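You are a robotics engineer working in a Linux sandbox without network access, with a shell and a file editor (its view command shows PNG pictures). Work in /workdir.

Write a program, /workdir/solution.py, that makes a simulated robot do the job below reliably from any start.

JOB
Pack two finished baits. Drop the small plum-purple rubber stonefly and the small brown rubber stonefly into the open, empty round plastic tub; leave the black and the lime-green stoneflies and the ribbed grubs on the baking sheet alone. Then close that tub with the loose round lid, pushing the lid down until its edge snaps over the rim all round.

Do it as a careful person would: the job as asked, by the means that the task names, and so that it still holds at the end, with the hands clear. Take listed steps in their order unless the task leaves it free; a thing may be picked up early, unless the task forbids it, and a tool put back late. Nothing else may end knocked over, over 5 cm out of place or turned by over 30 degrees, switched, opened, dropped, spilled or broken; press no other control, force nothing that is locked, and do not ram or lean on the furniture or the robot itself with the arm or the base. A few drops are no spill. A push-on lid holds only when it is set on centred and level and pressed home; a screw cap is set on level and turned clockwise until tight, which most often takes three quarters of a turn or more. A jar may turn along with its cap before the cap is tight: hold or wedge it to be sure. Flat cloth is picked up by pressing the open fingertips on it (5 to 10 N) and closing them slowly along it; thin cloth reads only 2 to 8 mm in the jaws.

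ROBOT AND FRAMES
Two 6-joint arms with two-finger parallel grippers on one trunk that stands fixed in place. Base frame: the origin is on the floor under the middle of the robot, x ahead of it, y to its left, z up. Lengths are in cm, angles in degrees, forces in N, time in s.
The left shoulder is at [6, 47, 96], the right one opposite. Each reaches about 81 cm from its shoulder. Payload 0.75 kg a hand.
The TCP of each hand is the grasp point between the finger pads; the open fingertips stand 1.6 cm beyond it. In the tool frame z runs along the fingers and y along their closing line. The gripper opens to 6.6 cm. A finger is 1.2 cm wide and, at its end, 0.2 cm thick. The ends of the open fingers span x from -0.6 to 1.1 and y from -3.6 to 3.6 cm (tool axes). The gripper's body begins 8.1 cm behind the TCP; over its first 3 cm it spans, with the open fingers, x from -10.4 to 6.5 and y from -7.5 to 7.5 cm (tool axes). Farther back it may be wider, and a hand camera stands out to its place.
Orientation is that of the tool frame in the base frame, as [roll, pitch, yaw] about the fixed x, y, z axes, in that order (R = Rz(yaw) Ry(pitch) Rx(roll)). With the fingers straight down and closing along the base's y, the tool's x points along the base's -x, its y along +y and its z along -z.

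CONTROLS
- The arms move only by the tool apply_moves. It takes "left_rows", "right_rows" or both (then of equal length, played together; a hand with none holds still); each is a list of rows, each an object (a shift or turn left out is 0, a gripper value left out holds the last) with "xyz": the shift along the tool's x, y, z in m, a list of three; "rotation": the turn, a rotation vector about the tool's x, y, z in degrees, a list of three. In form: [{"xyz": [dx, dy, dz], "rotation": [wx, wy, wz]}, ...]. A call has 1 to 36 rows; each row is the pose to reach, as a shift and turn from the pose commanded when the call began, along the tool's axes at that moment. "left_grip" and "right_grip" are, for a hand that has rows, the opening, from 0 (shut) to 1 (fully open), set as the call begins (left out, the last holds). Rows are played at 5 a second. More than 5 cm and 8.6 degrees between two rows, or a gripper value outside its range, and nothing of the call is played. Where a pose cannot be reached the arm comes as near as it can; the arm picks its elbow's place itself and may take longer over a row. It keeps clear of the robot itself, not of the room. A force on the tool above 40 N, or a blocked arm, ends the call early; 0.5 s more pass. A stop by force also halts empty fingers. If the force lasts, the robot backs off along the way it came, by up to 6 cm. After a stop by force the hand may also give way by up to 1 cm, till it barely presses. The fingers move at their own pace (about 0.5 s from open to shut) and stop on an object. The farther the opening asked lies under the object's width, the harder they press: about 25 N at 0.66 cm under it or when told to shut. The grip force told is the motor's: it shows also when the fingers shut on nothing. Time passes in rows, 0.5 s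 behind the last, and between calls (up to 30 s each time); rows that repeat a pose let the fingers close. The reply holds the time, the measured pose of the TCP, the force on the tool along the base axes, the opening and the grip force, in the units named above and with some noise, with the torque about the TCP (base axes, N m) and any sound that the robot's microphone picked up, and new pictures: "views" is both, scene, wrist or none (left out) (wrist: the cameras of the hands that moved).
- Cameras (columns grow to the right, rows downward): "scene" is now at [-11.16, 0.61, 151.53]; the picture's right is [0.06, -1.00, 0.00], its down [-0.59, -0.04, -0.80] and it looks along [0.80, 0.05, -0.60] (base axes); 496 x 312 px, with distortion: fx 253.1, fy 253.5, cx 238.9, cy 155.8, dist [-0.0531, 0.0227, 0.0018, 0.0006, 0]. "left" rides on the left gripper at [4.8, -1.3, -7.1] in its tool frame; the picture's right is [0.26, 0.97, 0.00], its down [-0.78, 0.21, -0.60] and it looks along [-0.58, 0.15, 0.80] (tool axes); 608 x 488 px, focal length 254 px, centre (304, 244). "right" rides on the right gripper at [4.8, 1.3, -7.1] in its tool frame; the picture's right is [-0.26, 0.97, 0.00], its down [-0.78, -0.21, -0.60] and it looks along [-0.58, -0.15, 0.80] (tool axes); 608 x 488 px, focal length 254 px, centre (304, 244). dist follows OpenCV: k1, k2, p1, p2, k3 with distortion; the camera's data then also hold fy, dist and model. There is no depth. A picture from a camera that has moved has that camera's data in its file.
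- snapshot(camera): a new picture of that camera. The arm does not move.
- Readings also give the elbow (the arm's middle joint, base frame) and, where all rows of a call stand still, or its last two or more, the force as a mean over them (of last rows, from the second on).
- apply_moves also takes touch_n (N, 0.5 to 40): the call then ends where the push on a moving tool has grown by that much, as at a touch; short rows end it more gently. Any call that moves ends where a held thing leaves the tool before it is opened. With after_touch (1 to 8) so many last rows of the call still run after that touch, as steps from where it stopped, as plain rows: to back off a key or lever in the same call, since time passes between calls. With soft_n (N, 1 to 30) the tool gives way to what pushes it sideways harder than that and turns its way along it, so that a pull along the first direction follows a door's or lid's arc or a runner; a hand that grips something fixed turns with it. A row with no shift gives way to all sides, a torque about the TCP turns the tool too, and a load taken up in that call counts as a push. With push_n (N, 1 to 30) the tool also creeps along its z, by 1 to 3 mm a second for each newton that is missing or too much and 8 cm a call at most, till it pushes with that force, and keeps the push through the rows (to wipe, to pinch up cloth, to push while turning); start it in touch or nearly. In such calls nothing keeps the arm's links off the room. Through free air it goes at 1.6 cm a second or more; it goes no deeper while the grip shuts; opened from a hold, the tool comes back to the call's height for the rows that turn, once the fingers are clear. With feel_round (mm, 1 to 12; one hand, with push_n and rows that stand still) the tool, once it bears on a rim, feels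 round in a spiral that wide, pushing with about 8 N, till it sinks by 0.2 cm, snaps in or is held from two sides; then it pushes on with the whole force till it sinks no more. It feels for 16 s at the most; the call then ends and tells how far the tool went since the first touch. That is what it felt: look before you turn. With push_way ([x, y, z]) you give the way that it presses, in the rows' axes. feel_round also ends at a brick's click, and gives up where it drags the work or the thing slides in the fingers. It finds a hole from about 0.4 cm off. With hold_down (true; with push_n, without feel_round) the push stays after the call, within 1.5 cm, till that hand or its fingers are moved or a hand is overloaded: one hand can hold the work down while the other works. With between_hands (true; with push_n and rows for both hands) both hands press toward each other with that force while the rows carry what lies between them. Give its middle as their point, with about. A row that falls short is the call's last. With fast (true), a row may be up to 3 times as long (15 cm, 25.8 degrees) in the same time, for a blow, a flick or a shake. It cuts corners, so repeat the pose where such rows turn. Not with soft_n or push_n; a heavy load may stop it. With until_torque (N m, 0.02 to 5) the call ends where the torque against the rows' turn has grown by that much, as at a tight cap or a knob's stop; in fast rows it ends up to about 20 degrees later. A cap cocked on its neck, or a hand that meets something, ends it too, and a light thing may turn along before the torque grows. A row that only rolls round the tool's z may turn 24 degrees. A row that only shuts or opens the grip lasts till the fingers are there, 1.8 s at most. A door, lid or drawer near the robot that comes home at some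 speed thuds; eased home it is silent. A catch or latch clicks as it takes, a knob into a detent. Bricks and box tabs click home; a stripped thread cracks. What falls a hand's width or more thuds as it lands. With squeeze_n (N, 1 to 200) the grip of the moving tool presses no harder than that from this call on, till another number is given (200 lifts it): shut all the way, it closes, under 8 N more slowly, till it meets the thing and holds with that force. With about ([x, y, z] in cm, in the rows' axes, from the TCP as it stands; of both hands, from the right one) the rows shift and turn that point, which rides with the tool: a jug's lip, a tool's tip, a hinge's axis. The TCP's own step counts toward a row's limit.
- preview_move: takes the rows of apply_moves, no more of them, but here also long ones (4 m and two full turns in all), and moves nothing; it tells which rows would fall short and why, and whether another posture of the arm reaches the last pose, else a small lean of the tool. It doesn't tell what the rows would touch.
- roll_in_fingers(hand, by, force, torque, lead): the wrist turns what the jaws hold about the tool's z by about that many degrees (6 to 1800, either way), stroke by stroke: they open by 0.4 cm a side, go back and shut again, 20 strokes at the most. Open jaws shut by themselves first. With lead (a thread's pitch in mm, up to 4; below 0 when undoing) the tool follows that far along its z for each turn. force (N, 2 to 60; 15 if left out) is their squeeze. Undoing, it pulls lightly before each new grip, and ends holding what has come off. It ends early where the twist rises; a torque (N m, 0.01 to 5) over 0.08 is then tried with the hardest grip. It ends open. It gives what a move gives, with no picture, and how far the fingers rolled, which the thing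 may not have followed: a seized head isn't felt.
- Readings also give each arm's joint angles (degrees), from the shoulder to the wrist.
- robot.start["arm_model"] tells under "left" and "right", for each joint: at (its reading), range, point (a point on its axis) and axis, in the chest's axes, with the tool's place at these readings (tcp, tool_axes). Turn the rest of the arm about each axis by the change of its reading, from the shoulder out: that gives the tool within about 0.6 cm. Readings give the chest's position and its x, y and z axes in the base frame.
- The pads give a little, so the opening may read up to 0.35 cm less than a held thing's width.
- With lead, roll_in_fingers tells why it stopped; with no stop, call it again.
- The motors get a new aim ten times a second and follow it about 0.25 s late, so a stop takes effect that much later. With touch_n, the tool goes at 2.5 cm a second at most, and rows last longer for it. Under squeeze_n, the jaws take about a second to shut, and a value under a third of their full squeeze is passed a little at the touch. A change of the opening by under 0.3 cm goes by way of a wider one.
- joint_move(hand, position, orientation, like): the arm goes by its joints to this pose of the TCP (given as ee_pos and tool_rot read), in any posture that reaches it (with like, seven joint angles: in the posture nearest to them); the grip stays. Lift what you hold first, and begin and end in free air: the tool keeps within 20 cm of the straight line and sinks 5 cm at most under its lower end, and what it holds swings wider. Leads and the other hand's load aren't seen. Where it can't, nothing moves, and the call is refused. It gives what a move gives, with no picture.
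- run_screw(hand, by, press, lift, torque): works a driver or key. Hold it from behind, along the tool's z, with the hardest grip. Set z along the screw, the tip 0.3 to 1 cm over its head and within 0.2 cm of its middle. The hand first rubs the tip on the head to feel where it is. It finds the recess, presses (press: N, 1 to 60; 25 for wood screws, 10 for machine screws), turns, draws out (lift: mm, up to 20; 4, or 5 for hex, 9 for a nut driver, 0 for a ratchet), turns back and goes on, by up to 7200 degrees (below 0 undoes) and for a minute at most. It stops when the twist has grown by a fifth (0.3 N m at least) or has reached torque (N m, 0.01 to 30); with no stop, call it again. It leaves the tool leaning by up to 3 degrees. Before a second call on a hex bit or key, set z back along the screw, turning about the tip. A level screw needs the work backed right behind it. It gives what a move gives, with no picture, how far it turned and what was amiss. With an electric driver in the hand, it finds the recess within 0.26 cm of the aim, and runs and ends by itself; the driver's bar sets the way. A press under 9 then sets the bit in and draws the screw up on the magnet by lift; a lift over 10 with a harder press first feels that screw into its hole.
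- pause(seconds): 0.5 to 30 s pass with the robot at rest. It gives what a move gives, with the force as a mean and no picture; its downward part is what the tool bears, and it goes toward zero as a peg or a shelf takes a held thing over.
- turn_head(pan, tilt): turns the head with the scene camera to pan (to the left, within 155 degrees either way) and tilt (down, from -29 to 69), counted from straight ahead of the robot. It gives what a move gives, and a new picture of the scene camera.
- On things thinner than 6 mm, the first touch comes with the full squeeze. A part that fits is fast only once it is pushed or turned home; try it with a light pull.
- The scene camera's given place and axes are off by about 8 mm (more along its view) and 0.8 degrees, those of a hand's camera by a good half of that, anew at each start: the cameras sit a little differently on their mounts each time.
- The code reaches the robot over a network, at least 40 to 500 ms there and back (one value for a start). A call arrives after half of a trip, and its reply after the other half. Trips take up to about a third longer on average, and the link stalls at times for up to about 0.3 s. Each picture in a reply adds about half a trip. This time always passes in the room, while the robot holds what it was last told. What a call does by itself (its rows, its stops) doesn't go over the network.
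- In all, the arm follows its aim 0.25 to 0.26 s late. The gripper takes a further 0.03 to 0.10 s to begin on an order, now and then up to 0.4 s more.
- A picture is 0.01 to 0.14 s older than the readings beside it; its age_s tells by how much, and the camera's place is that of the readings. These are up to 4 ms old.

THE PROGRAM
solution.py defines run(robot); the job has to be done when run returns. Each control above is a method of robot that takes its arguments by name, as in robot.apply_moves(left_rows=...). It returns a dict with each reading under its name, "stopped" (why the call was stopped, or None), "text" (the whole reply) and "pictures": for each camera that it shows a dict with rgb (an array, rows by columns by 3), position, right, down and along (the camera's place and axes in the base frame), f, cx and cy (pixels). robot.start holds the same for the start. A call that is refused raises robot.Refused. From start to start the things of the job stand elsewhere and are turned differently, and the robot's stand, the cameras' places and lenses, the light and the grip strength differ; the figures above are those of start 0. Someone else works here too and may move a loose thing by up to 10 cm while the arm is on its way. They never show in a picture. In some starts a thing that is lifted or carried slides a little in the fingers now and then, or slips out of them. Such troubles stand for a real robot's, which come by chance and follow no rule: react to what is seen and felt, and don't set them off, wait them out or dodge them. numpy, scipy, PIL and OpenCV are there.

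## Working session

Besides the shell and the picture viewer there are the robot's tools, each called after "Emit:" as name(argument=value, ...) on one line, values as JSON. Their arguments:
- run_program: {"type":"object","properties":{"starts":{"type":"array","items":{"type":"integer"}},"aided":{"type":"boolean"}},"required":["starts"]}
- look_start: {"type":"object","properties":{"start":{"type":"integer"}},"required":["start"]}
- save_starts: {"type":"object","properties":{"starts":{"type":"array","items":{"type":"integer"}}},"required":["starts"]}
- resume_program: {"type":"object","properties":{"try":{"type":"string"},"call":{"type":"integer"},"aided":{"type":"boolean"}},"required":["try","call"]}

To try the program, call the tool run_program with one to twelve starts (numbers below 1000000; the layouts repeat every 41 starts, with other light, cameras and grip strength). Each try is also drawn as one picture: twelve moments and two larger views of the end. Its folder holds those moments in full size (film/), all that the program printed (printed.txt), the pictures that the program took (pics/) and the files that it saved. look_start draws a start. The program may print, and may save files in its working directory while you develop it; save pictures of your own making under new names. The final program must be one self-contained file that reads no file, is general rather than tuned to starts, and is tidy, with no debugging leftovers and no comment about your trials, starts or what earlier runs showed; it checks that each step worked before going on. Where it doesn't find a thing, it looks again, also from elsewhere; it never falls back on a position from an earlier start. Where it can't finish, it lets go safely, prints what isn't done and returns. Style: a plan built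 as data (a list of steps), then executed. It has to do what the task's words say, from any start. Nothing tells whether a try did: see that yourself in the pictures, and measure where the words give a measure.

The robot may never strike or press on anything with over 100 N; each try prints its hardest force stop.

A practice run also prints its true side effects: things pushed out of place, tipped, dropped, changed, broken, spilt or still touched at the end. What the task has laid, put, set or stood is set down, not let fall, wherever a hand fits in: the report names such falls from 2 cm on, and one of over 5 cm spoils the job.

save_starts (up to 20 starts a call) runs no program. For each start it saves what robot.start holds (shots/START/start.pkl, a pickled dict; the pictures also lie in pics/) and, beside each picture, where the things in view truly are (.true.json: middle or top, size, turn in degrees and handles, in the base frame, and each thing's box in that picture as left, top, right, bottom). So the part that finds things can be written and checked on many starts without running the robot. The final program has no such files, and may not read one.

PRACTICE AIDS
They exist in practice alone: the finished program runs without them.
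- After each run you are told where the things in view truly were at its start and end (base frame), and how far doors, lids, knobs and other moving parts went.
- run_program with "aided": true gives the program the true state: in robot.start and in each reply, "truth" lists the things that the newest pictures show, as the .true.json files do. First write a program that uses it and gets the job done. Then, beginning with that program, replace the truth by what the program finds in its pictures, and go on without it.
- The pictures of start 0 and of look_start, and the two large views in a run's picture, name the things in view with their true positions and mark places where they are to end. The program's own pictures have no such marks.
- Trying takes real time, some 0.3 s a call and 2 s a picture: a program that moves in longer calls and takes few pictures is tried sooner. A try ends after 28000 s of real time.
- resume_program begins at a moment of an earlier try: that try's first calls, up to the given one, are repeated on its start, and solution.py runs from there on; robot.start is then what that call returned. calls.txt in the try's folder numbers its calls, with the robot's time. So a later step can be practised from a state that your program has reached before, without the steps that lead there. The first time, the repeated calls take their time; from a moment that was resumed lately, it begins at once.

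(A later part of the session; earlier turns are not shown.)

```bash
cd /workdir; cat src/d_job.py src/e_plan.py
```

```text
# ---------------------------------------------------------------- postures

def shortfall(value, wanted):
    """A cost that is nothing at `wanted` and grows steeply toward zero."""
    return 10 * max(0.0, 1 - value / wanted) ** 2


def cheapest(options, what):
    """The option of least cost among tuples (cost, ...), without its cost."""
    best = min(options, key=lambda option: option[0], default=None)
    if best is None:
        raise Trouble(f"no posture to {what}")
    return best[1:]


def downward_postures(arm, place, yaws):
    """(cost, pose) for each yaw at which the hand reaches `place` and can look at it."""
    for yaw, lean in product(yaws, LEANS):
        pose = Pose(place, pointing(yaw, lean))
        room = joint_room(arm.side, [backed(pose, LOOK_DISTANCE), shifted(pose, 3.5 * UP), pose], 1)
        if room > 3:
            yield shortfall(room, 20) + (lean / 25) ** 2, pose


def outward_yaws(arm, place, half=30):
    return bearing(place - SHOULDER[arm.side]) + span(half, 15)


def looking_options(arms, place):
    for arm in arms:
        for cost, pose in downward_postures(arm, place, outward_yaws(arm, place, 0)):
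            yield cost, arm, pose


def tub_options(arms, tub):
    """Postures to look into the tub, in which the hand also reaches its far half."""
    for arm in arms:
        yield from looking_options([arm], tub + 4 * UP + unit(flat(tub - SHOULDER[arm.side])))


def grasp_options(arms, place, fly_yaw, tub):
    fingers, body = hand_points(FLY_OPENING)
    for arm in arms:
        onward = min((cost for cost, _, _ in tub_options([arm], tub + UP)), default=50)
        for skew, half_turn in product(span(50, 10), (0, 180)):
            yaw = fly_yaw + skew + half_turn
            aside = wrap(yaw - bearing(place - SHOULDER[arm.side]))
            for cost, pose in downward_postures(arm, place, [yaw] if abs(aside) < 115 else []):
                room = min(tub_room(placed(np.vstack([fingers, body]), pose), tub),
                           placed(body, pose)[:, 2].min() - place[2] - 1.0)
                yield (cost + onward + (skew / 22) ** 2 + (aside / 100) ** 2
                       + shortfall(room, 2.0), arm, pose)


def release_options(arm, axes, tub, lying):
    """(cost, pose over the rim, pose inside) for letting a fly go low down, clear of the wall."""
    points = np.vstack(hand_points(RELEASE_OPENING))
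    for offset in grid(span(2.0, 0.5), span(2.0, 0.5), [0.0]):
        entry, aside = Pose(tub + offset + (TUB_HEIGHT + 1.5) * UP, axes), np.hypot(*offset[:2])
        if aside > 2.1 or joint_room(arm.side, [entry], arm.bend) < 1:
            continue
        gap = min((flat_distance(place, offset) for place in lying), default=3.0)
        for height in np.arange(1.2, 4.8, 0.4):
            pose = Pose(tub + offset + height * UP, axes)
            room = tub_room(placed(points, pose), tub, inside=True)
            yield ((height / 2) ** 2 + (aside / 4) ** 2 + 0.3 * shortfall(gap, 3.0)
                   + shortfall(room, 0.9), entry, pose)


def slide_options(arm, start, shift, tub):
    """Postures to slide the lid; fingers that lean far grip it only when turned flat."""
    points = np.vstack(hand_points(SLIDE_OPENING))
    for yaw, lean in product(outward_yaws(arm, start), LEANS):
        pose = touching(start, pointing(yaw, lean, 0 if lean <= 25 else 90), SLIDE_OPENING)
        way = [backed(pose, 7.0), shifted(pose, 2.5 * UP), pose]
        way += between(pose, shifted(pose, shift))
        room = joint_room(arm.side, way, 1)
        if room > 3:
            gap = min(tub_room(placed(points, at), tub) for at in way)
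            yield shortfall(room, 20) + (lean / 25) ** 2 + shortfall(gap, 2.0), pose


def edge_options(arms, place, inward):
    """Postures to look along the bench's edge at `place`, so that its front does not show."""
    for arm, aside, lean in product(arms, (-90, 90), LEANS):
        axes = pointing(bearing(inward), lean, aside)
        camera = place + inward + 5 * axes[:, 0] + 20 * UP
        pose = Pose(camera + axes @ (TIP - CAMERA[arm.side]), axes)
        room = joint_room(arm.side, [pose], 1)
        if room > 3:
            yield shortfall(room, 30) + (lean / 25) ** 2, arm, pose


def edgewise(side, yaw, pitch):
    """Tool axes with the jaws one over the other and the camera on the upper side."""
    return pointing(yaw, 90 - pitch, 90 if side == "right" else -90)


def pinch_pose(side, lid, yaw):
    """Where the hand pinches the `lid`, which then still leans on its far edge."""
    axes, rotation = edgewise(side, yaw, PINCH_PITCH), tilt_to(lid.axis)
    height = LID_HEIGHT / 2 + 2 * LID_RADIUS * np.sin(np.radians(PINCH_PITCH))
    return Pose(lid.foot + rotation @ ((BITE - LID_RADIUS) * heading(yaw) + height * UP),
                rotation @ axes)


def pinched_lid(side, droop=0.0):
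    """The lid between the jaws of an edgewise hand, in tool axes from their tip."""
    upper = UP @ edgewise(side, 0, 0)
    rotation = turn(droop * np.cross(upper, UP))
    return Round(rotation @ (LID_RADIUS * UP - LID_HEIGHT / 2 * upper) - BITE * UP,
                 rotation @ upper, 0.0)


def carried(lid, pose):
    return Round(placed(lid.foot, pose), pose.axes @ lid.axis, lid.support)


def in_hand(lid, pose):
    return Round((lid.foot - pose.tip) @ pose.axes, lid.axis @ pose.axes, lid.support)


def droop_of(held):
    """The angle by which a lid that is given in tool axes hangs down from the fingers."""
    return np.degrees(np.arcsin(held.axis[2]))


def hook_pose(side, tub, yaw, held, stage):
    """Where the hand holds the lid's far skirt by the tub's rim, at a `stage` of its way."""
    gap, height, _ = stage
    axes = edgewise(side, yaw, max(HOOK_TILT - droop_of(held), PINCH_PITCH))
    skirt = held.foot + SKIRT_RADIUS * unit(UP - held.axis[2] * held.axis)
    tip = (TUB_RADIUS + gap) * heading(yaw) + (TUB_HEIGHT + height) * UP - axes @ skirt
    return Pose(tub.foot + tilt_to(tub.axis) @ tip, tilt_to(tub.axis) @ axes)


def lowering_poses(side, tub, yaw, rim=TUB_HEIGHT):
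    """The way on which the lower finger, ever steeper, lets the lid's edge slip off it."""
    level = [touching((rim + height) * UP - (TUB_RADIUS + gap) * heading(yaw),
                      edgewise(side, yaw, pitch), LOOSE_OPENING) for gap, height, pitch in LOWERING]
    rotation = tilt_to(tub.axis)
    return [Pose(tub.foot + rotation @ tip, rotation @ axes) for tip, axes in level]


def sighting_pose(side, tub, yaw):
    """Where the hand, turned as for hooking, sees the lid on the `tub` from the side."""
    return Pose(tub + 9 * UP - 11.5 * heading(yaw), edgewise(side, yaw, HOOK_TILT))


def overlooking(pose):
    """The pose from which the hand sees the lid or the tub ahead of it."""
    return shifted(backed(pose, 4.0), 7.0 * UP)


def hook_options(side, bend, tub, yaw):
    """(cost, yaw, first pose) for the headings near `yaw` along which the lid can be hooked on."""
    for way in yaw + span(70, 10):
        level, drooping = (hook_pose(side, standing(tub), way, pinched_lid(side, droop), HOOKING[2])
                           for droop in (0, 25))
        leaving = lowering_poses(side, standing(tub), way)
        room = joint_room(side, [overlooking(level), drooping, level, *leaving,
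                                 overlooking(leaving[-1]), sighting_pose(side, tub, way)], bend)
        if room > 5:
            yield shortfall(room, 30) + abs(way - yaw) / 100, way, overlooking(level)


def carry_options(arms, lids, tub, inward):
    """Ways to pinch the lid at one of the places `lids` and take it to the tub."""
    points = np.vstack(hand_points(JAW))
    for arm, bend, skew in product(arms, (1, -1), span(30, 10)):
        yaw = bearing(inward) + skew
        hooks = sorted(hook_options(arm.side, bend, tub, yaw), key=lambda option: option[0])
        for (hook_cost, _, arrival), (lid_cost, lid) in product(hooks[:1], lids):
            pinch = pinch_pose(arm.side, standing(lid), yaw)
            poses = [backed(pinch, 5), pinch, overlooking(pinch)]
            room = joint_room(arm.side, poses + between(poses[2], arrival, 8, 15), bend)
            if room > 5:
                gap = min(tub_room(placed(points, pose), tub) for pose in poses)
                yield (hook_cost + lid_cost + shortfall(room, 30) + shortfall(gap, 3.0)
                       + (skew / 35) ** 2 + shortfall(backed(pinch, 27).tip[0] + 12, 10),
                       arm, bend, lid, yaw)


def nudge_pose(lid, way, axes, advance):
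    """Where the fingers stand when, rising, they have pushed the `lid` by `advance` along `way`."""
    backs, depth = np.arange(0, 4, 0.1), (1.0 - 0.45 * max(advance, 0)) * UP
    fingers = np.vstack([finger_points(side, PRESS_OPENING, backs) for side in (-1, 1)])
    fingers = (fingers - TIP) @ axes.T - depth
    reach = LID_RADIUS + (fingers[fingers[:, 2] < 0.5] @ way).max()
    return Pose(lid + (advance - reach) * way - depth, axes)


def nudge_options(arms, lid, way):
    """Postures to push the lid along `way`, at best with fingers that lean that way."""
    place = lid - (LID_RADIUS + 2.5) * way
    for arm in arms:
        for cost, pose in downward_postures(arm, place, outward_yaws(arm, place, 60)):
            poses = [backed(Pose(lid + UP, pose.axes), LOOK_DISTANCE), overlooking(pose),
                     shifted(pose, 5 * way), shifted(pose, -2 * UP)]
            if joint_room(arm.side, poses, 1) > 3:
                yield cost - 3 * pose.axes[:, 2] @ way + abs(pose.axes[:, 1] @ way), arm, pose


def search_place(unseen, tub, random):
    """A place amid many `unseen` ones near the tub; chance makes each search look anew."""
    worth = (flat_distance(unseen[:, None], unseen) < 8) @ np.exp(-flat_distance(unseen, tub) / 20)
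    return unseen[(worth * random.uniform(0.8, 1.0, len(unseen))).argmax()]


def nearest(flies, place):
    return min(flies, key=lambda fly: flat_distance(fly.place, place), default=None)


# ---------------------------------------------------------------- the job

Hooking = namedtuple("Hooking", "arm bend yaw tub")


class Job:
    def __init__(self, robot):
        self.link = Link(robot)
        self.arms = [Arm(self.link, side) for side in SHOULDER]
        self.hand = self.arms[0]  # the arm at work
        self.tub = self.lid = self.edge = None  # as last seen
        self.flies, self.packed = [], {}  # as last seen, on the bench and in the tub
        self.grasps = Counter()  # how often each fly has been grasped
        self.bench, self.random = None, np.random.default_rng(0)  # places to search
        self.way_back = None  # to put back what is held: poses before and after the jaws open
        self.held = None  # the lid, as it lies in the fingers
        self.hooked = None  # how the lid was put on, and the tub as that hand saw it
        self.slope = self.stray = np.zeros(3)  # the lid's tilt on the tub; how far that has slid

    def bring(self, arm, pose, bend=1):
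        """Takes `arm` to `pose`, once the other one is out of the way; empty jaws open."""
        for other in self.arms:
            if other is not arm:
                other.park()
        self.hand = arm
        arm.travel(pose, bend)
        if arm.opening < JAW - 0.2 and not self.way_back:
            arm.grip(JAW)

    def hover_over(self, place):
        arm, pose = cheapest(looking_options(self.arms, place), "look there")
        self.bring(arm, backed(pose, LOOK_DISTANCE))
        return arm

    def survey(self):
        """Finds the tub, the lid, the bench's front edge and likely flies with the head."""
        for arm in self.arms:
            arm.park()
        for pan in (0, 25, -25):
            view = View(self.link.call("turn_head", pan=pan, tilt=45)["pictures"]["scene"])
            tub, lid = (find_round(view, shape, WORK_MIDDLE, WORK_RADIUS, 0.02, 0.3)
                        for shape in (TUB, LID))
            if not (tub and lid and lid.support > PLAIN
                    and flat_distance(tub.foot, lid.foot) > LID_RADIUS + 3):
                continue
            edge = find_front_edge(view, lid.foot, span(70, 1.0), 40)
            if edge:
                self.tub, self.lid, self.edge = tub.foot, lid.foot, edge
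                self.flies = [fly for fly in find_flies(view, tub.foot, SEARCH_RADIUS, 0.45)
                              if self.depth_of(fly.place) > -1]
                places, _, wood, seen = top_view(view, tub.foot, SEARCH_RADIUS, 0.5)
                self.bench = places[(closed(wood * seen, 8) > 0.5) & (self.depth_of(places) > 0)
                                    & (flat_distance(places, self.tub) > TUB_RADIUS)]
                return
        raise Trouble("the tub, the lid or the bench's edge is not to be seen")

    def find_fly(self, kind):
        """Looks closely at the likely places, then all over the bench round the tub."""
        likely = sorted(self.flies, key=lambda fly: flat_distance(fly.place, self.tub) / 50
                        - fly.score + 0.3 * (fly.kind != kind))[:3]
        unseen = self.bench
        for _ in range(SEARCH_LOOKS):
            if not likely and not len(unseen):
                break
            place = likely.pop(0).place if likely else search_place(unseen, self.tub, self.random)
            unseen = unseen[flat_distance(unseen, place) > 4]
            if not any(looking_options(self.arms, place)):
                continue
            view = self.hover_over(place).look()
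            seen = find_flies(view, at_height(place, BENCH), 14)
            self.flies = seen + [fly for fly in self.flies if flat_distance(fly.place, place) > 4]
            fly = nearest([fly for fly in seen if fly.kind == kind], place)
            if fly:
                return fly
            view.hide(self.tub + circles(TUB[1] + TUB[0], 20))
            in_sight = view.sees(view.project(unseen[:, None] + circles(((1.5, 0),), 4))).all(1)
            unseen = unseen[~in_sight | (flat_distance(unseen, place) > 12)]
        raise Trouble(f"the {kind} stonefly is not to be seen")

    def see_fly_again(self, fly):
        """The fly in a new picture of the working hand."""
        seen = nearest([other for other in find_flies(self.hand.look(), fly.place, 3.0, 0.5)
                        if other.kind == fly.kind], fly.place)
        if seen is None or abs(wrap(seen.yaw - fly.yaw, 180)) > 30:
            raise Trouble(f"the {fly.kind} stonefly is no longer where it was")
        return seen

    def pick_fly(self, kind):
        """Sets the fingertips on the bench on both sides of the fly, shuts them and lifts it."""
        if kind in self.packed:
            return
        fly = self.find_fly(kind)
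        yaw = fly.yaw + GRASP_SKEWS[self.grasps[kind] % len(GRASP_SKEWS)]
        arm, grasp = cheapest(grasp_options(self.arms, fly.place, yaw, self.tub), "grasp the fly")
        above, across = backed(grasp, LOOK_DISTANCE), unit(flat(grasp.axes[:, 1]))
        self.bring(arm, above)
        fly = self.see_fly_again(fly)
< truncated lines 311-347 >
...was")
        self.tub = tub.foot
        return tub

    def stand_over_tub(self, arms):
        """Stands one of the `arms` over the tub, and returns its picture from there."""
        for _ in range(3):
            aim = self.tub
            arm, pose = cheapest(tub_options(arms, aim), "reach the tub")
            self.bring(arm, backed(pose, LOOK_DISTANCE - 1))
            view = arm.look()
            if np.linalg.norm(self.see_tub(view).foot - aim) < 3.0:
                return view
        raise Trouble("the tub does not stay in its place")

    def look_into_tub(self, arms=None):
        self.packed.update(find_flies_in_tub(self.stand_over_tub(arms or self.arms), self.tub))

    def drop_fly(self, kind):
        """Takes the fly down into the tub, lets it go and sees that it lies there."""
        if kind in self.packed:
            return
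        arm = self.hand
        self.stand_over_tub([arm])
        above = arm.pose
        entry, release = cheapest(release_options(arm, above.axes, self.tub, self.packed.values()),
                                  "reach into the tub")
        arm.settle(entry, 0.3)
        arm.go(release, 1.0)
        self.check_hold(f"the {kind} stonefly")
        arm.grip(RELEASE_OPENING)
        self.way_back = None
        arm.go(entry, 1.0)
        arm.go(above)
        self.flies = [fly for fly in self.flies if fly.kind != kind]
        self.look_into_tub([arm])
        if kind not in self.packed:
            raise Trouble(f"the {kind} stonefly is not to be seen in the tub")

    def see_lid(self, radius=12.0, tilt_doubt=4.0):
        view = self.hand.look()
        lid = find_round(view, LID, self.lid, radius, 1.0, tilt_doubt)
        if lid is None or lid.support < PLAIN:
            raise Trouble("the lid is no longer where it was")
        self.lid = lid.foot
        return view, lid

    def depth_of(self, place):
        return (place - self.edge.point) @ self.edge.inward

    def brink_places(self):
        """(cost, place) for the places at the bench's edge to which the lid can be slid."""
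        inward = self.edge.inward
        for aside in span(16, 4):
            place = self.lid + (BRINK - self.depth_of(self.lid)) * inward + aside * np.cross(
                UP, inward)
            gap = (flat_distance(np.linspace(self.lid, place, 12)[1:], self.tub).min()
                   - LID_RADIUS - TUB_FLOOR_RADIUS)
            yield (aside / 12) ** 2 + 3 * shortfall(gap, 4.0), place

    def slide_lid(self, shift, beyond):
        """Slides the lid under the fingertips, set down `beyond` cm past its middle."""
        arm, start = self.hand, self.lid + beyond * self.edge.inward + LID_HEIGHT * UP
        pose, = cheapest(slide_options(arm, start, shift, self.tub), "slide the lid")
        arm.travel(backed(pose, 7.0))
        arm.grip(SLIDE_OPENING)
        arm.settle(shifted(pose, 1.5 * UP), 0.4)
        arm.press(6, 2.4)
        arm.press(6, 0.6, shifted(arm.pose, shift))
        arm.lift_off(2.0)
        self.lid = self.lid + shift

    def slide_lid_near_edge(self):
        """Slides the lid toward a part of the edge from which a hand can take it to the tub."""
        if self.depth_of(self.lid) > NEAR_EDGE:
            self.stand_over_lid()
            _, _, place, _ = cheapest(carry_options(
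                self.arms, list(self.brink_places()), self.tub, self.edge.inward), "take the lid")
            self.slide_lid(place + 5.0 * self.edge.inward - self.lid, -1.0)

    def slide_lid_over_edge(self):
        """Sees lid and edge in one close picture, then slides the lid till it hangs over."""
        for _ in range(2):
            place = self.lid - self.depth_of(self.lid) * self.edge.inward
            arm, pose = cheapest(edge_options(self.arms, place, self.edge.inward), "see the edge")
            self.bring(arm, pose)
            view, lid = self.see_lid()
            view.level_by(lid)
            edge = find_front_edge(view, self.lid, bearing(self.edge.inward) + span(8, 1.0), 25)
            if edge is None or (self.lid - edge.point) @ edge.inward > NEAR_EDGE + 1:
                raise Trouble("the lid does not lie near the bench's edge")
            self.edge = edge
        for _ in range(4):
            if self.depth_of(self.lid) < BRINK + BRINK_SLACK:
                return
            self.slide_lid((BRINK - self.depth_of(self.lid)) * edge.inward, 2.0)
            self.bring(arm, pose)
            self.see_lid()
        raise Trouble("the lid does not follow the fingers")

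    def pinch_lid(self):
        """Brings the open jaws round the lid's edge by sight, shuts them and lifts it."""
        aim = self.lid
        arm, bend, _, yaw = cheapest(carry_options(
            self.arms, [(0, aim)], self.tub, self.edge.inward), "pinch the lid")
        self.bring(arm, overlooking(pinch_pose(arm.side, standing(aim), yaw)), bend)
        _, lid = self.see_lid()
        if flat_distance(lid.foot, aim) > 5.0:
            raise Trouble("the lid has been moved")
        arm.settle(backed(pinch_pose(arm.side, lid, yaw), 3.0), 0.4)
        for _ in range(6):
            lid = fit_round(arm.look(), LID, lid, doubt(0.4, 0.4, 3.0))
            if lid.support < PLAIN:
                raise Trouble("the lid is no longer where it was")
            pinch = pinch_pose(arm.side, lid, yaw)
            error = (pinch.tip - arm.pose.tip) @ pinch.axes
            if abs(error[2]) < 0.15 and np.hypot(*error[:2]) < 0.4:
                break
            arm.follow([pinch], 0.5, touch_n=25)
        else:
            raise Trouble("the fingers don't come to rest at the lid's edge")
        self.shut_on("the lid")
        self.held, self.hooked, self.stray = pinched_lid(arm.side), None, np.zeros(3)
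        inward = self.edge.inward * max(
            run for run in range(7) if not run or flat_distance(
                lid.foot + run * self.edge.inward, self.tub) > LID_RADIUS + TUB_RADIUS + 1)
        way = lowering_poses(arm.side, lid._replace(foot=lid.foot + inward), yaw, 0.0)
        self.way_back = [overlooking(way[0]), shifted(way[0], 2.3 * UP)], way
        low = shifted(arm.pose, 1.8 * UP)
        arm.follow([low, shifted(low, inward), shifted(low, inward + 9 * UP)])
        self.see_held_lid()

    def see_held_lid(self):
        """Sees how the lid lies in the fingers; returns the picture with the lid masked."""
        arm = self.hand
        self.check_hold("the lid")
        view, pose = arm.look(), arm.pose
        fingers, view.hidden = view.hidden, np.zeros_like(view.hidden)
        lid = fit_held_lid(view, carried(self.held, pose), pose)
        margin = 0.1 if self.held.support else 0.0  # in favour of how it was last seen
        for droop in (0, 10, 20, 30):
            if lid.support < CLEAR:
                other = fit_held_lid(view, carried(pinched_lid(arm.side, droop), pose), pose)
                if other.support > lid.support + margin:
                    lid, margin = other, 0.0
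        if lid.support > PLAIN:
            self.held = in_hand(lid, pose)
        lid = carried(self.held, pose)
        view.hidden = fingers
        view.hide(lid.foot + circles(sum(LID, ()), 30) @ tilt_to(lid.axis).T)
        return view

    def steer_lid(self, tub, yaw):
        """Takes the lid through the stages of hooking; tells whether the tub stayed in sight."""
        arm = self.hand
        for stage in HOOKING:
            arm.settle(hook_pose(arm.side, tub, yaw, self.held, stage), 0.25, stage[-1])
            tub = fit_round(self.see_held_lid(), TUB, tub, doubt(0.5, 0.5, 3.0))
            if tub.support < 0.25:
                arm.go(shifted(arm.pose, 3 * UP), 1.0)
                return False
            self.hooked = Hooking(arm, arm.bend, yaw, tub)
        return True

    def hook_lid(self):
        """Dips the lid's far skirt behind the tub's rim and draws it back against it."""
        arm = self.hand
        for _ in range(4):
            aim = self.tub
            yaw, arrival = cheapest(hook_options(
                arm.side, arm.bend, aim, bearing(arm.pose.axes[:, 2])), "take the lid to the tub")
            arm.go(arrival)
            tub = self.see_tub(self.see_held_lid())
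            if not self.held.support:
                raise Trouble("the lid does not lie well in the fingers")
            if np.linalg.norm(tub.foot - aim) < 3.0 and self.steer_lid(tub, yaw):
                return
        raise Trouble("the tub does not stay in its place")

    def let_lid_down(self):
        """The lower finger lowers the lid's near edge onto the rim and slips out."""
        arm, _, yaw, tub = self.hooked
        way = lowering_poses(arm.side, tub, yaw)
        self.way_back = None
        arm.grip(LOOSE_OPENING)
        for pose in way:
            arm.go(pose, 0.4)
        arm.go(overlooking(way[-1]))

    def sight_lid(self):
        """Sees from the side how the lid lies on the tub."""
        if not self.hooked:
            raise Trouble("the lid has not been put on the tub")
        arm, bend, yaw, tub = self.hooked
        pose, seat = sighting_pose(arm.side, tub.foot, yaw), tub.foot + SEAT_HEIGHT * tub.axis
        self.bring(arm, shifted(pose, 6 * UP), bend)
        arm.go(pose)
        view = arm.look()
        arm.go(shifted(pose, 6 * UP))
        lid = max((fit_round(view, LID, tub._replace(foot=seat + self.stray - drag * heading(yaw)),
                             doubt(1.0, 0.4, 4.0)) for drag in (-1, 1, 3)),
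                  key=lambda fit: fit.support)
        if lid.support < PLAIN:
            raise Trouble("the lid does not lie on the tub")
        self.lid = lid.foot
        self.slope, self.stray = flat(lid.axis - tub.axis), flat(lid.foot - seat)

    def nudge_lid(self, way):
        """Pushes the lid on the tub a little along `way`, after a close look at that edge."""
        for _ in range(2):
            arm, pose = cheapest(nudge_options(self.arms, self.lid, way), "nudge the lid")
            self.bring(arm, backed(Pose(self.lid + UP, pose.axes), LOOK_DISTANCE))
            _, lid = self.see_lid(5.0, 6.0)
        arm.grip(PRESS_OPENING)
        for height in (6.0, 3.0):
            arm.settle(shifted(nudge_pose(lid.foot, way, pose.axes, -1.0), height * UP), 0.4)
            lid = fit_round(arm.look(), LID, lid, doubt(0.6, 0.6, 3.0))
        if lid.support < 0.15:
            raise Trouble("the lid's edge is not to be seen")
        start, touch, end = (nudge_pose(lid.foot, way, pose.axes, advance)
                             for advance in (-1.0, 0.0, 1.3))
        arm.settle(shifted(start, 2.5 * UP), 0.3)
        arm.settle(start, 0.3, 1.0)
        arm.follow([touch, end], 0.3)
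        arm.follow([start, overlooking(pose)], 1.0)

    def level_lid(self):
        """Pushes a cocked lid at its low side, till its skirt drops over the rim all round."""
        for _ in range(3):
            if np.degrees(np.linalg.norm(self.slope)) > LEVEL and not self.snapped:
                self.nudge_lid(-unit(self.slope))
                self.sight_lid()

    @property
    def snapped(self):
        return "snap" in self.link.heard

    def stand_over_lid(self):
        for _ in range(3):
            aim = self.lid
            self.hover_over(aim)
            self.see_lid()
            if np.linalg.norm(self.lid - aim) < 3.0:
                return self.hand
        raise Trouble("the lid does not stay in its place")

    def return_tub(self):
        """Slides the tub back by its lid if it has strayed from its place."""
        if np.linalg.norm(self.stray) > STRAY:
            self.stand_over_lid()
            self.slide_lid(-self.stray, 0.0)
            self.stray = np.zeros(3)

    def press_lid(self):
        """Presses the lid's middle and lets go, each time harder, till the snap is heard."""
        for force in PRESS_FORCES:
            arm = self.stand_over_lid()
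            above = arm.pose
            arm.grip(PRESS_OPENING)
            arm.settle(touching(self.lid + (LID_HEIGHT + 1.3) * UP, above.axes), 0.3)
            arm.press(force, 3.0)
            arm.lift_off(2.0)
            arm.go(above)
            if self.snapped:
                return
        raise Trouble("the lid did not snap")

    def let_go(self):
        """Puts back what the working hand still holds, and draws the hand clear."""
        arm, way_back, self.way_back = self.hand, self.way_back, None
        if way_back and arm.opening > HELD[0]:
            (above, low), leaving = way_back
            self.hooked = None
            arm.lift_off(2.0)
            arm.rise()
            arm.travel(raised(arm.side, above), arm.bend)
            arm.go(above)
            arm.go(low, 1.0)
            arm.grip(LOOSE_OPENING)
            for pose in leaving:
                arm.go(pose, 0.6)
        if arm.pose.tip[2] < BENCH + 9:
            arm.withdraw(4.0)
            arm.rise()
# ---------------------------------------------------------------- the plan

Step = namedtuple("Step", "name action arguments again")  # again: the step to go back to

PLAN = [
    Step("find the things", Job.survey, (), "find the things"),
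    Step("look into the tub", Job.look_into_tub, (), "find the things"),
    Step("pick up the plum stonefly", Job.pick_fly, ("plum",), "find the things"),
    Step("drop the plum stonefly", Job.drop_fly, ("plum",), "find the things"),
    Step("pick up the brown stonefly", Job.pick_fly, ("brown",), "find the things"),
    Step("drop the brown stonefly", Job.drop_fly, ("brown",), "find the things"),
    Step("slide the lid near the edge", Job.slide_lid_near_edge, (), "find the things"),
    Step("slide the lid over the edge", Job.slide_lid_over_edge, (), "find the things"),
    Step("pinch the lid", Job.pinch_lid, (), "find the things"),
    Step("hook the lid on the tub", Job.hook_lid, (), "look at the lid"),
    Step("let the lid down", Job.let_lid_down, (), "look at the lid"),
    Step("look at the lid", Job.sight_lid, (), "find the things"),
    Step("level the lid", Job.level_lid, (), "keep the tub in its place"),
    Step("keep the tub in its place", Job.return_tub, (), "press the lid home"),
    Step("press the lid home", Job.press_lid, (), "look at the lid"),
]


def worked(name, action, *arguments):
    try:
        action(*arguments)
    except Trouble as trouble:
        print(f"{name}: {trouble}")
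        return False
    return True


def run(robot):
    job, names = Job(robot), [step.name for step in PLAN]
    failures, index = Counter(), 0
    while index < len(PLAN) and failures[names[index]] < ATTEMPTS:
        step = PLAN[index]
        if worked(step.name, step.action, job, *step.arguments):
            index += 1
            continue
        worked("let go", job.let_go)
        failures[step.name] += 1
        if failures[step.name] < ATTEMPTS:
            index = names.index(step.again)
    for arm in job.arms:
        worked("clear the hand", arm.park)
    print("not done: " + ", ".join(names[index:]) if index < len(PLAN) else "done")
```

```bash
cd /workdir; cat dev/lg.sh; ls runs/070_start130; cat runs/070_start130/printed.txt | head -30; W=170 dev/lg.sh runs/070_start130 40 85
```

```text
#!/bin/bash
# compact log view: lg.sh RUN fromCall toCall
awk -v a=$2 -v b=$3 '/^#/{n=substr($1,2)+0} n>=a&&n<=b' $1/log.txt | grep -v '^     err\|find_round ok\|mount_offset' | sed -e 's/  */ /g; s/\[ /[/g; s/\. / /g; s/ q \[[^]]*\]//; s/ [0-9.]*s$//; s/, /,/g; s/snapshot [a-z]* */S /; s/fit_round/fit/; s/find_flies/ff/; s/ t[0-9]* \([lr]\) / \1 /; s/_grip.: \(....\)[0-9]*/ \1/; s/; the commanded.*//; s/stopped in row/STOP/' | tr -d "{}'" | cut -c1-${W:-150}
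calls.txt
film
film.png
log.txt
pics
printed.txt
rec.pkl
solution.py
drop the brown stonefly: the left arm was stopped: stopped in row 3 (left hand): the force on the tool passed its limit at 40 N (the readings are from after the stop); the commanded pose is now the measured one
drop the brown stonefly: the left arm was stopped: stopped in row 6 (left hand): the force on the tool passed its limit at 40 N (the readings are from after the stop); the commanded pose is now the measured one
drop the brown stonefly: the left arm was stopped: stopped in row 7 (left hand): the force on the tool passed its limit at 40 N (the readings are from after the stop); the commanded pose is now the measured one
drop the brown stonefly: the left arm was stopped: stopped in row 6 (left hand): the force on the tool passed its limit at 40 N (the readings are from after the stop); the commanded pose is now the measured one
drop the brown stonefly: the left arm was stopped: stopped in row 5 (left hand): the force on the tool passed its limit at 40 N (the readings are from after the stop); the commanded pose is now the measured one
not done: drop the brown stonefly, slide the lid near the edge, slide the lid over the edge, pinch the lid, hook the lid on the tub, let the lid down, look at the lid, level the lid, keep the tub in its place, press the lid home
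#40 S pl[45.3,-7.3,94.7] y-46 tub[45.3,-7.5,97.0] t0 br[49.1,8.0,94.3] y47 lid[52.0,-25.0,94.6] t0
 ff [brown [49.1 7.9] y50 s0.74]
#41 l r4 tip [49.53 7.95 95.36] op 3.01
#42 l r13 push_n: 6 tip [49.51 7.98 94.39] op 3.03 [12.3,-17.4,12.8]
#43 l r2 tip [49.5 7.98 94.39] op 3.02
#44 l r2 left 0.0 tip [49.54 8.25 94.34] op 0.56
#45 l r3 tip [49.45 8.32 95.65] op 0.56
#46 l r1 tip [49.45 8.34 96.25] op 0.56
#47 l jm tip [49.45 8.3 95.92] op 0.56
#48 l r7 tip [44.69 7.21 104.08] op 0.56
== drop the brown stonefly
#49 l r15 tip [42.04 -3.79 106.61] op 0.56
#50 S pl[45.3,-7.3,94.7] y-46 tub[45.3,-7.5,97.0] t0 br[41.3,-2.1,106.0] y-56 lid[52.0,-25.0,94.6] t0
 fit [45.16 -7.82 94.41] axis [-1 0.5] sup 0.59
 fit [45.16 -7.82 94.41] axis [-0.9 0.5] sup 0.59
 fit [45.16 -7.83 94.41] axis [-1 0.5] sup 0.59
 fit [47.13 -12.08 96.9 ] axis [-2.4 -8.1] sup 0.22
 fit [45.16 -7.82 94.41] axis [-1 0.5] sup 0.59
#51 l r7 tip [45.16 -9.78 101.77] op 0.56
#52 l r6 tip [45.15 -9.69 102.08] op 0.56 STOP 3 (left hand): the force on the tool passed its limit at 40 N (the readings are from after the stop)
!! TROUBLE the left arm was stopped: STOP 3 (left hand): the force on the tool passed its limit at 40 N (the readings are from after the stop)
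#53 l r3 tip [45.14 -9.67 104.04] op 0.56
#54 l jm tip [45.18 -9.73 103.03] op 0.56
#55 l r5 tip [40.97 -3.65 109.29] op 0.56
#56 l r15 tip [40.63 12.7 112.07] op 0.56
#57 l r8 tip [44.91 7.18 103.99] op 0.56
#58 l r14 tip [49.55 8.15 94.73] op 0.56
#59 l r2 left 0.54 tip [49.5 8.25 94.75] op 3.58
#60 l r21 tip [44.7 7.12 103.86] op 3.58
== find the things
#61 l r21 tip [30 46.92 116.29] op 3.58
#62 turn_head None pl[45.3,-7.3,94.7] y-46 tub[45.3,-7.5,97.0] t0 br[48.0,8.4,94.3] y11 lid[52.0,-25.0,94.6] t0
 fit [43.7 -6.84 94 ] axis [0 -0.] sup 0.89
 fit [50.39 -23.83 94 ] axis [0.1 -0 ] sup 0.78
 find_front_edge [34.49 -23.55 94 ] -1.0
 ff [brown [28.9 -25.6] y150 s0.71,plum [30.8 -44.6] y80 s0.46,brown [31.6 -27.5] y150 s0.74,brown [47 8.8] y0 s0.87,brown [75.3 -24 ] y110 s0.73,brown [79.3 -24.6] y90 s
== look into the tub
#63 r r20 tip [42.39 -7.85 107.58] op 6.57
#64 S pl[45.3,-7.3,94.7] y-46 tub[45.3,-7.5,97.0] t0 br[48.0,8.4,94.3] y11 lid[52.0,-25.0,94.6] t0
 fit [45.26 -6.87 93.94] axis [-1 -0.6] sup 0.80
 ff_in_tub plum: [0.2 0.1 0.7]
== pick up the plum stonefly
== drop the plum stonefly
== pick up the brown stonefly
#65 r r20 tip [30.1 -46.84 116.16] op 6.57
#66 l r20 tip [45.56 10.2 104.87] op 3.58
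#67 l r2 left 1.0 tip [45.7 10.07 104.79] op 6.59
#68 S pl[45.3,-7.3,94.7] y-46 tub[45.3,-7.5,97.0] t0 br[48.0,8.4,94.3] y11 lid[52.0,-25.0,94.6] t0
 ff [brown [48.2 8.1] y10 s0.92]
#69 l r12 tip [44.55 7.49 104.37] op 6.59
#70 S pl[45.3,-7.3,94.7] y-46 tub[45.3,-7.5,97.0] t0 br[48.0,8.4,94.3] y11 lid[52.0,-25.0,94.6] t0
 ff [brown [48.3 8 ] y0 s0.91]
#71 l r2 left 0.45 tip [44.53 7.45 104.35] op 3.0
#72 l r7 tip [48.66 7.97 96.99] op 3.0
#73 S pl[45.3,-7.3,94.7] y-46 tub[45.3,-7.5,97.0] t0 br[48.0,8.4,94.3] y11 lid[52.0,-25.0,94.6] t0
 ff [brown [48.2 8.1] y0 s0.90]
#74 l r4 tip [48.53 8.2 95.25] op 3.0
#75 l r13 push_n: 6 tip [48.53 8.12 94.32] op 3.0 [15.1,-18.6,13.5]
#76 l r2 tip [48.52 8.12 94.32] op 3.0
#77 l r2 left 0.0 tip [48.49 8.34 94.27] op 0.7
#78 l r3 tip [48.41 8.41 95.8 ] op 0.69
#79 l r1 tip [48.33 8.39 96.16] op 0.69
#80 l jm tip [48.29 8.35 95.78] op 0.69
#81 l r7 tip [44.48 7.59 104.36] op 0.69
== drop the brown stonefly
#82 l r15 tip [42.05 -2.71 105.13] op 0.69
#83 S pl[45.3,-7.3,94.7] y-46 tub[45.3,-7.5,97.0] t0 br[41.9,-1.9,104.8] y-54 lid[52.0,-25.0,94.6] t0
 fit [45.12 -7.82 94.4 ] axis [-0.8 0.4] sup 0.64
 fit [45.11 -7.82 94.4 ] axis [-0.8 0.4] sup 0.64
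 fit [45.12 -7.82 94.4 ] axis [-0.8 0.4] sup 0.64
 fit [45.11 -7.82 94.41] axis [-0.8 0.4] sup 0.64
 fit [45.63 -8.34 93.71] axis [-4.7 4.8] sup 0.24
#84 l r7 tip [45.13 -9.76 101.71] op 0.69
#85 l r6 tip [45.11 -9.82 98.79] op 0.69 STOP 6 (left hand): the force on the tool passed its limit at 40 N (the readings are from after the stop)
!! TROUBLE the left arm was stopped: STOP 6 (left hand): the force on the tool passed its limit at 40 N (the readings are from after the stop)
```

```bash
cd /workdir; awk '/^#/{n=substr($1,2)+0} n>=48&&n<=54' runs/070_start130/log.txt | cut -c1-260 | grep -v "fit_round"; awk '/^#/{n=substr($1,2)+0} n>=84&&n<=86' runs/070_start130/log.txt | cut -c1-260| grep -v "fit_round"; cat dev/rec.py | head -50; cat src/z_debug.py | head -90
```

```text
#48 t93 l r7  tip [ 44.69   7.21 104.08] op 0.56  q [-54.  34.  44.  22.  90. -62.]
     err [-0.08  0.13  0.11] [-0.4 -0.1  0.1]
== drop the brown stonefly
#49 t97 l r15  tip [ 42.04  -3.79 106.61] op 0.56  q [-55.  26.  59.   0.  54.   0.]
     err [ 0.06 -0.35  0.53] [-0.7 -0.9 -0.3]
#50 snapshot left pl[45.3, -7.3, 94.7] y-46 tub[45.3, -7.5, 97.0] t0 br[41.3, -2.1, 106.0] y-56 lid[52.0, -25.0, 94.6] t0
    find_round ok 2.8s
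#51 t103 l r7  tip [ 45.16  -9.78 101.77] op 0.56  q [-56.  46.  34.   1.  60.  -1.]
     err [ 0.    0.05 -0.04] [0. 0. 0.]
#52 t104 l r6  tip [ 45.15  -9.69 102.08] op 0.56  q [-56.  45.  35.   1.  59.  -1.] stopped in row 3 (left hand): the force on the tool passed its limit at 40 N (the readings are from after the stop); the commanded pose is now the measured one
!! TROUBLE the left arm was stopped: stopped in row 3 (left hand): the force on the tool passed its limit at 40 N (the readings are from after the stop); the commanded pose is now the measured one
#53 t106 l r3  tip [ 45.14  -9.67 104.04] op 0.56  q [-56.  47.  26.   1.  65.  -1.]
#54 t106 l jm  tip [ 45.18  -9.73 103.03] op 0.56  q [-56.  48.  26.   1.  65.  -1.]
#84 t183 l r7  tip [ 45.13  -9.76 101.71] op 0.69  q [-56.  48.  28.   2.  64.  -2.]
     err [ 0.01  0.06 -0.09] [ 0.2 -0.1  0.1]
#85 t185 l r6  tip [45.11 -9.82 98.79] op 0.69  q [-56.  46.  38.   2.  56.  -2.] stopped in row 6 (left hand): the force on the tool passed its limit at 40 N (the readings are from after the stop); the commanded pose is now the measured one
!! TROUBLE the left arm was stopped: stopped in row 6 (left hand): the force on the tool passed its limit at 40 N (the readings are from after the stop); the commanded pose is now the measured one
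#86 t186 l r3  tip [ 45.02  -9.62 101.48] op 0.69  q [-56.  46.  34.   2.  60.  -3.]
import pickle,sys,time,json,os
exec(''.join(open('/workdir/src/'+f+'.py').read()+'\n' for f in('a_head','b_vision','c_arm','d_job')))
np.set_printoptions(precision=2,suppress=True,linewidth=200)
def load(run): return pickle.load(open(run+'/rec.pkl','rb'))
def view_of(r):
    v=View(dict(r['lens'],rgb=cv2.imdecode(r['png'],1)),r['position'],r['axes']); v.hidden=cv2.imdecode(r['hidden'],0); return v
def bgr(v): return np.ascontiguousarray(v.lens['rgb'][...,::-1])
def truth(r):
    T={}
    for t in r['truth'] or []:
        n=t['name']
        if n in('plum stonefly','brown stonefly'): T[n[:-9]]=t
        elif n in('tub lid','bait tub'):
            z=t['centre'][2]
            if (n=='bait tub' and z==97.4 or n=='tub lid' and z==99.9) and not t.get('tilt'): continue
            T[n[-3:]]=t
    return T
def montage(ims,cols,scale,out='dev/a.png'):
    ims=[cv2.resize(i,None,fx=scale,fy=scale,interpolation=cv2.INTER_AREA if scale<1 else cv2.INTER_CUBIC) for i in ims]
    H=max(i.shape[0] for i in ims); W=max(i.shape[1] for i in ims); M=np.zeros((H*((len(ims)+cols-1)//cols),W*cols,3),np.uint8)
    for k,i in enumerate(ims): M[k//cols*H:k//cols*H+i.shape[0],k%cols*W:k%cols*W+i.shape[1]]=i
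    cv2.imwrite(out,M)
def label(im,t): cv2.putText(im,str(t),(5,25),0,0.8,(0,255,255),2); return im
def overlay(v,shape,f,crop=True,zoom=2,text=''):
    im=cv2.resize(bgr(v),None,fx=zoom,fy=zoom,interpolation=cv2.INTER_CUBIC)
    uv=v.project(next(contours(v,shape,f.foot,f.axis)))
    P=lambda x:np.round(((x+0.5)*zoom-0.5)*8).astype(np.int32)
    for p in P(uv): cv2.circle(im,tuple(map(int,p)),6,(0,0,255),-1,cv2.LINE_AA,3)
    if crop:
        lo=np.maximum((uv.min(0)-15)*zoom,0).astype(int); hi=((uv.max(0)+15)*zoom).astype(int); im=im[lo[1]:hi[1],lo[0]:hi[0]].copy()
    return label(im,text)
def strip(ims,height=None,width=2000,out='dev/a.png'):
    if height: ims=[cv2.resize(i,(max(1,i.shape[1]*height//i.shape[0]),height),interpolation=cv2.INTER_AREA) for i in ims]
    H=max(i.shape[0] for i in ims); rows=[[]]
    for i in ims:
        if sum(j.shape[1] for j in rows[-1])+i.shape[1]>width: rows.append([])
        rows[-1].append(i)
    W=max(sum(j.shape[1] for j in r) for r in rows); M=np.zeros((H*len(rows),W,3),np.uint8)
    for k,r in enumerate(rows):
        x=0
        for i in r: M[k*H:k*H+i.shape[0],x:x+i.shape[1]]=i; x+=i.shape[1]
    cv2.imwrite(out,M)
if __name__=='__main__':
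    run,cols,scale=sys.argv[1],int(sys.argv[2]),float(sys.argv[3]); ns=list(map(int,sys.argv[4:])); ims={}
    for r in load(run):
        if r['n'] in ns and r['n'] not in ims:
            v=view_of(r); im=bgr(v)
            cv2.drawContours(im,cv2.findContours(v.hidden,cv2.RETR_LIST,cv2.CHAIN_APPROX_NONE)[0],-1,(0,255,0),1); ims[r['n']]=label(im,r['n'])
    montage(list(ims.values()),cols,scale)
# ---------------------------------------------------------------- DEBUG TAIL
import pickle, traceback, time as _time
np.set_printoptions(precision=2, suppress=True, linewidth=220)
_LOG = open('log.txt', 'w'); _REC = []; _S = dict(n=0, truth={}, step='', job=None)
def log(*a): print(*a, file=_LOG, flush=True)
def _truth(reply):
    T = {}
    for t in reply.get('truth') or []:
        n = t['name']
        if n in ('plum stonefly', 'brown stonefly'): T[n[:-9]] = t
        elif n in ('tub lid', 'bait tub'):
            if t.get('yaw') == _S.get('fixed_yaw', 999): continue
            T.setdefault(n[-3:] + '_all', []).append(t)
    return T
def _tstr(reply):
    out = []
    for t in reply.get('truth') or []:
        n = t['name']
        if n in ('plum stonefly', 'brown stonefly'): out.append('%s%s y%d' % (n[:2], t['centre'], t.get('yaw', 0)))
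        elif n in ('tub lid', 'bait tub'):
            z = t['centre'][2]
            if (n == 'bait tub' and z == 97.4 or n == 'tub lid' and z == 99.9) and not t.get('tilt'): continue
            out.append('%s%s t%s' % (n[-3:], t['centre'], t.get('tilt')))
    return ' '.join(out)
_call = Link.call
def call(self, control, **a):
    r = _call(self, control, **a); _S['n'] += 1
    side = a.get('hand') or ('left' if 'left_rows' in a else 'right' if 'right_rows' in a else a.get('camera'))
    extra = [l for l in r['text'].split('\n') if l.startswith(('heard', 'stopped')) or 'short' in l]
    if control in ('snapshot', 'turn_head'): log('#%d' % _S['n'], control, side, _tstr(r))
    elif side in SHOULDER:
        arm = [x for x in _S['job'].arms if x.side == side][0]
        o = {k: v for k, v in a.items() if k in ('push_n',) or k.endswith('_grip')}
        log('#%d' % _S['n'], 't%.0f' % r['time'], side[0], 'jm' if control == 'joint_move' else 'r%d' % len(a[side + '_rows']), o or '', 'tip', arm.pose.tip, 'op', r[side + '_opening'], r[side + '_force'] if 'push_n' in a else '', 'q', arm.joints(arm.pose).round(), *extra)
    return r
Link.call = call
_go = Arm.go
def go(self, goal, *a, **k):
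    _go(self, goal, *a, **k); log('     err', self.pose.tip - goal.tip, turn_vector(self.pose.axes @ goal.axes.T).round(1))
Arm.go = go
_look = Arm.look
def look(self):
    v = _look(self); _keep('look', v, (), {}); return v
Arm.look = look
def _png(view):
    if 'png' not in view.__dict__: view.png = cv2.imencode('.png', view.lens['rgb'])[1]
    return view.png
def _keep(name, view, a, k, out=None):
    job = _S['job']
    _REC.append(dict(f=name, n=_S['n'], step=_S['step'], side=job.hand.side, pose=tuple(job.hand.pose), opening=job.hand.opening, mount=job.hand.mount,
                     lens={x: y for x, y in view.lens.items() if x != 'rgb'}, position=view.position, axes=view.axes, 
                     png=_png(view), hidden=cv2.imencode('.png', view.hidden)[1], args=[tuple(x) if isinstance(x, tuple) else x for x in a], kw=k, out=tuple(out) if isinstance(out, tuple) else None, truth=job.link.reply.get('truth')))
def _wrap(name, show):
    f = globals()[name]
    def g(*a, **k):
        t = _time.process_time(); r = f(*a, **k)
        view = a[0]; job = _S['job']
        log('   ', name, show(r), '%.1fs' % (_time.process_time() - t))
        if name != 'mount_offset': _keep(name, view, a[1:], k, r)
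        return r
    globals()[name] = g
_wrap('find_flies', lambda r: ['%s %s y%.0f s%.2f' % (f.kind, f.place[:2].round(1), f.yaw, f.score) for f in r if f.place[0] > 28])
_wrap('find_flies_in_tub', lambda r: {k: str(p.round(1)) for k, p in r.items()})
_wrap('find_round', lambda r: r and 'ok')
_wrap('fit_round', lambda r: '%s axis %s sup %.2f' % (r.foot, np.degrees(r.axis[:2]).round(1), r.support))
_wrap('find_front_edge', lambda r: r and '%s %.1f' % (r.point, bearing(r.inward)))
_wrap('mount_offset', lambda r: r)
for _n in globals().get('_MORE', ()): _wrap(_n, lambda r: r)
_init = Job.__init__
def init(self, robot): _init(self, robot); _S['job'] = self
Job.__init__ = init
_sight = Job.sight_lid
def sight(self): _sight(self); log('    SLOPE', np.degrees(self.slope[:2]).round(1), 'stray', self.stray[:2].round(1))
Job.sight_lid = sight
PLAN = [s._replace(action=sight) if s.action is _sight else s for s in PLAN]
def _step(step):
    def action(job, *a):
        _S['step'] = step.name; log('==', step.name)
        try: step.action(job, *a)
        except Trouble as e: log('!! TROUBLE', e); raise
    return step._replace(action=action)
PLAN = [_step(s) for s in PLAN]
_run = run
def run(robot):
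    try: _run(robot)
    except Exception: log(traceback.format_exc()); print(traceback.format_exc()[-600:])
    finally: pickle.dump(_REC, open('rec.pkl', 'wb'))
```

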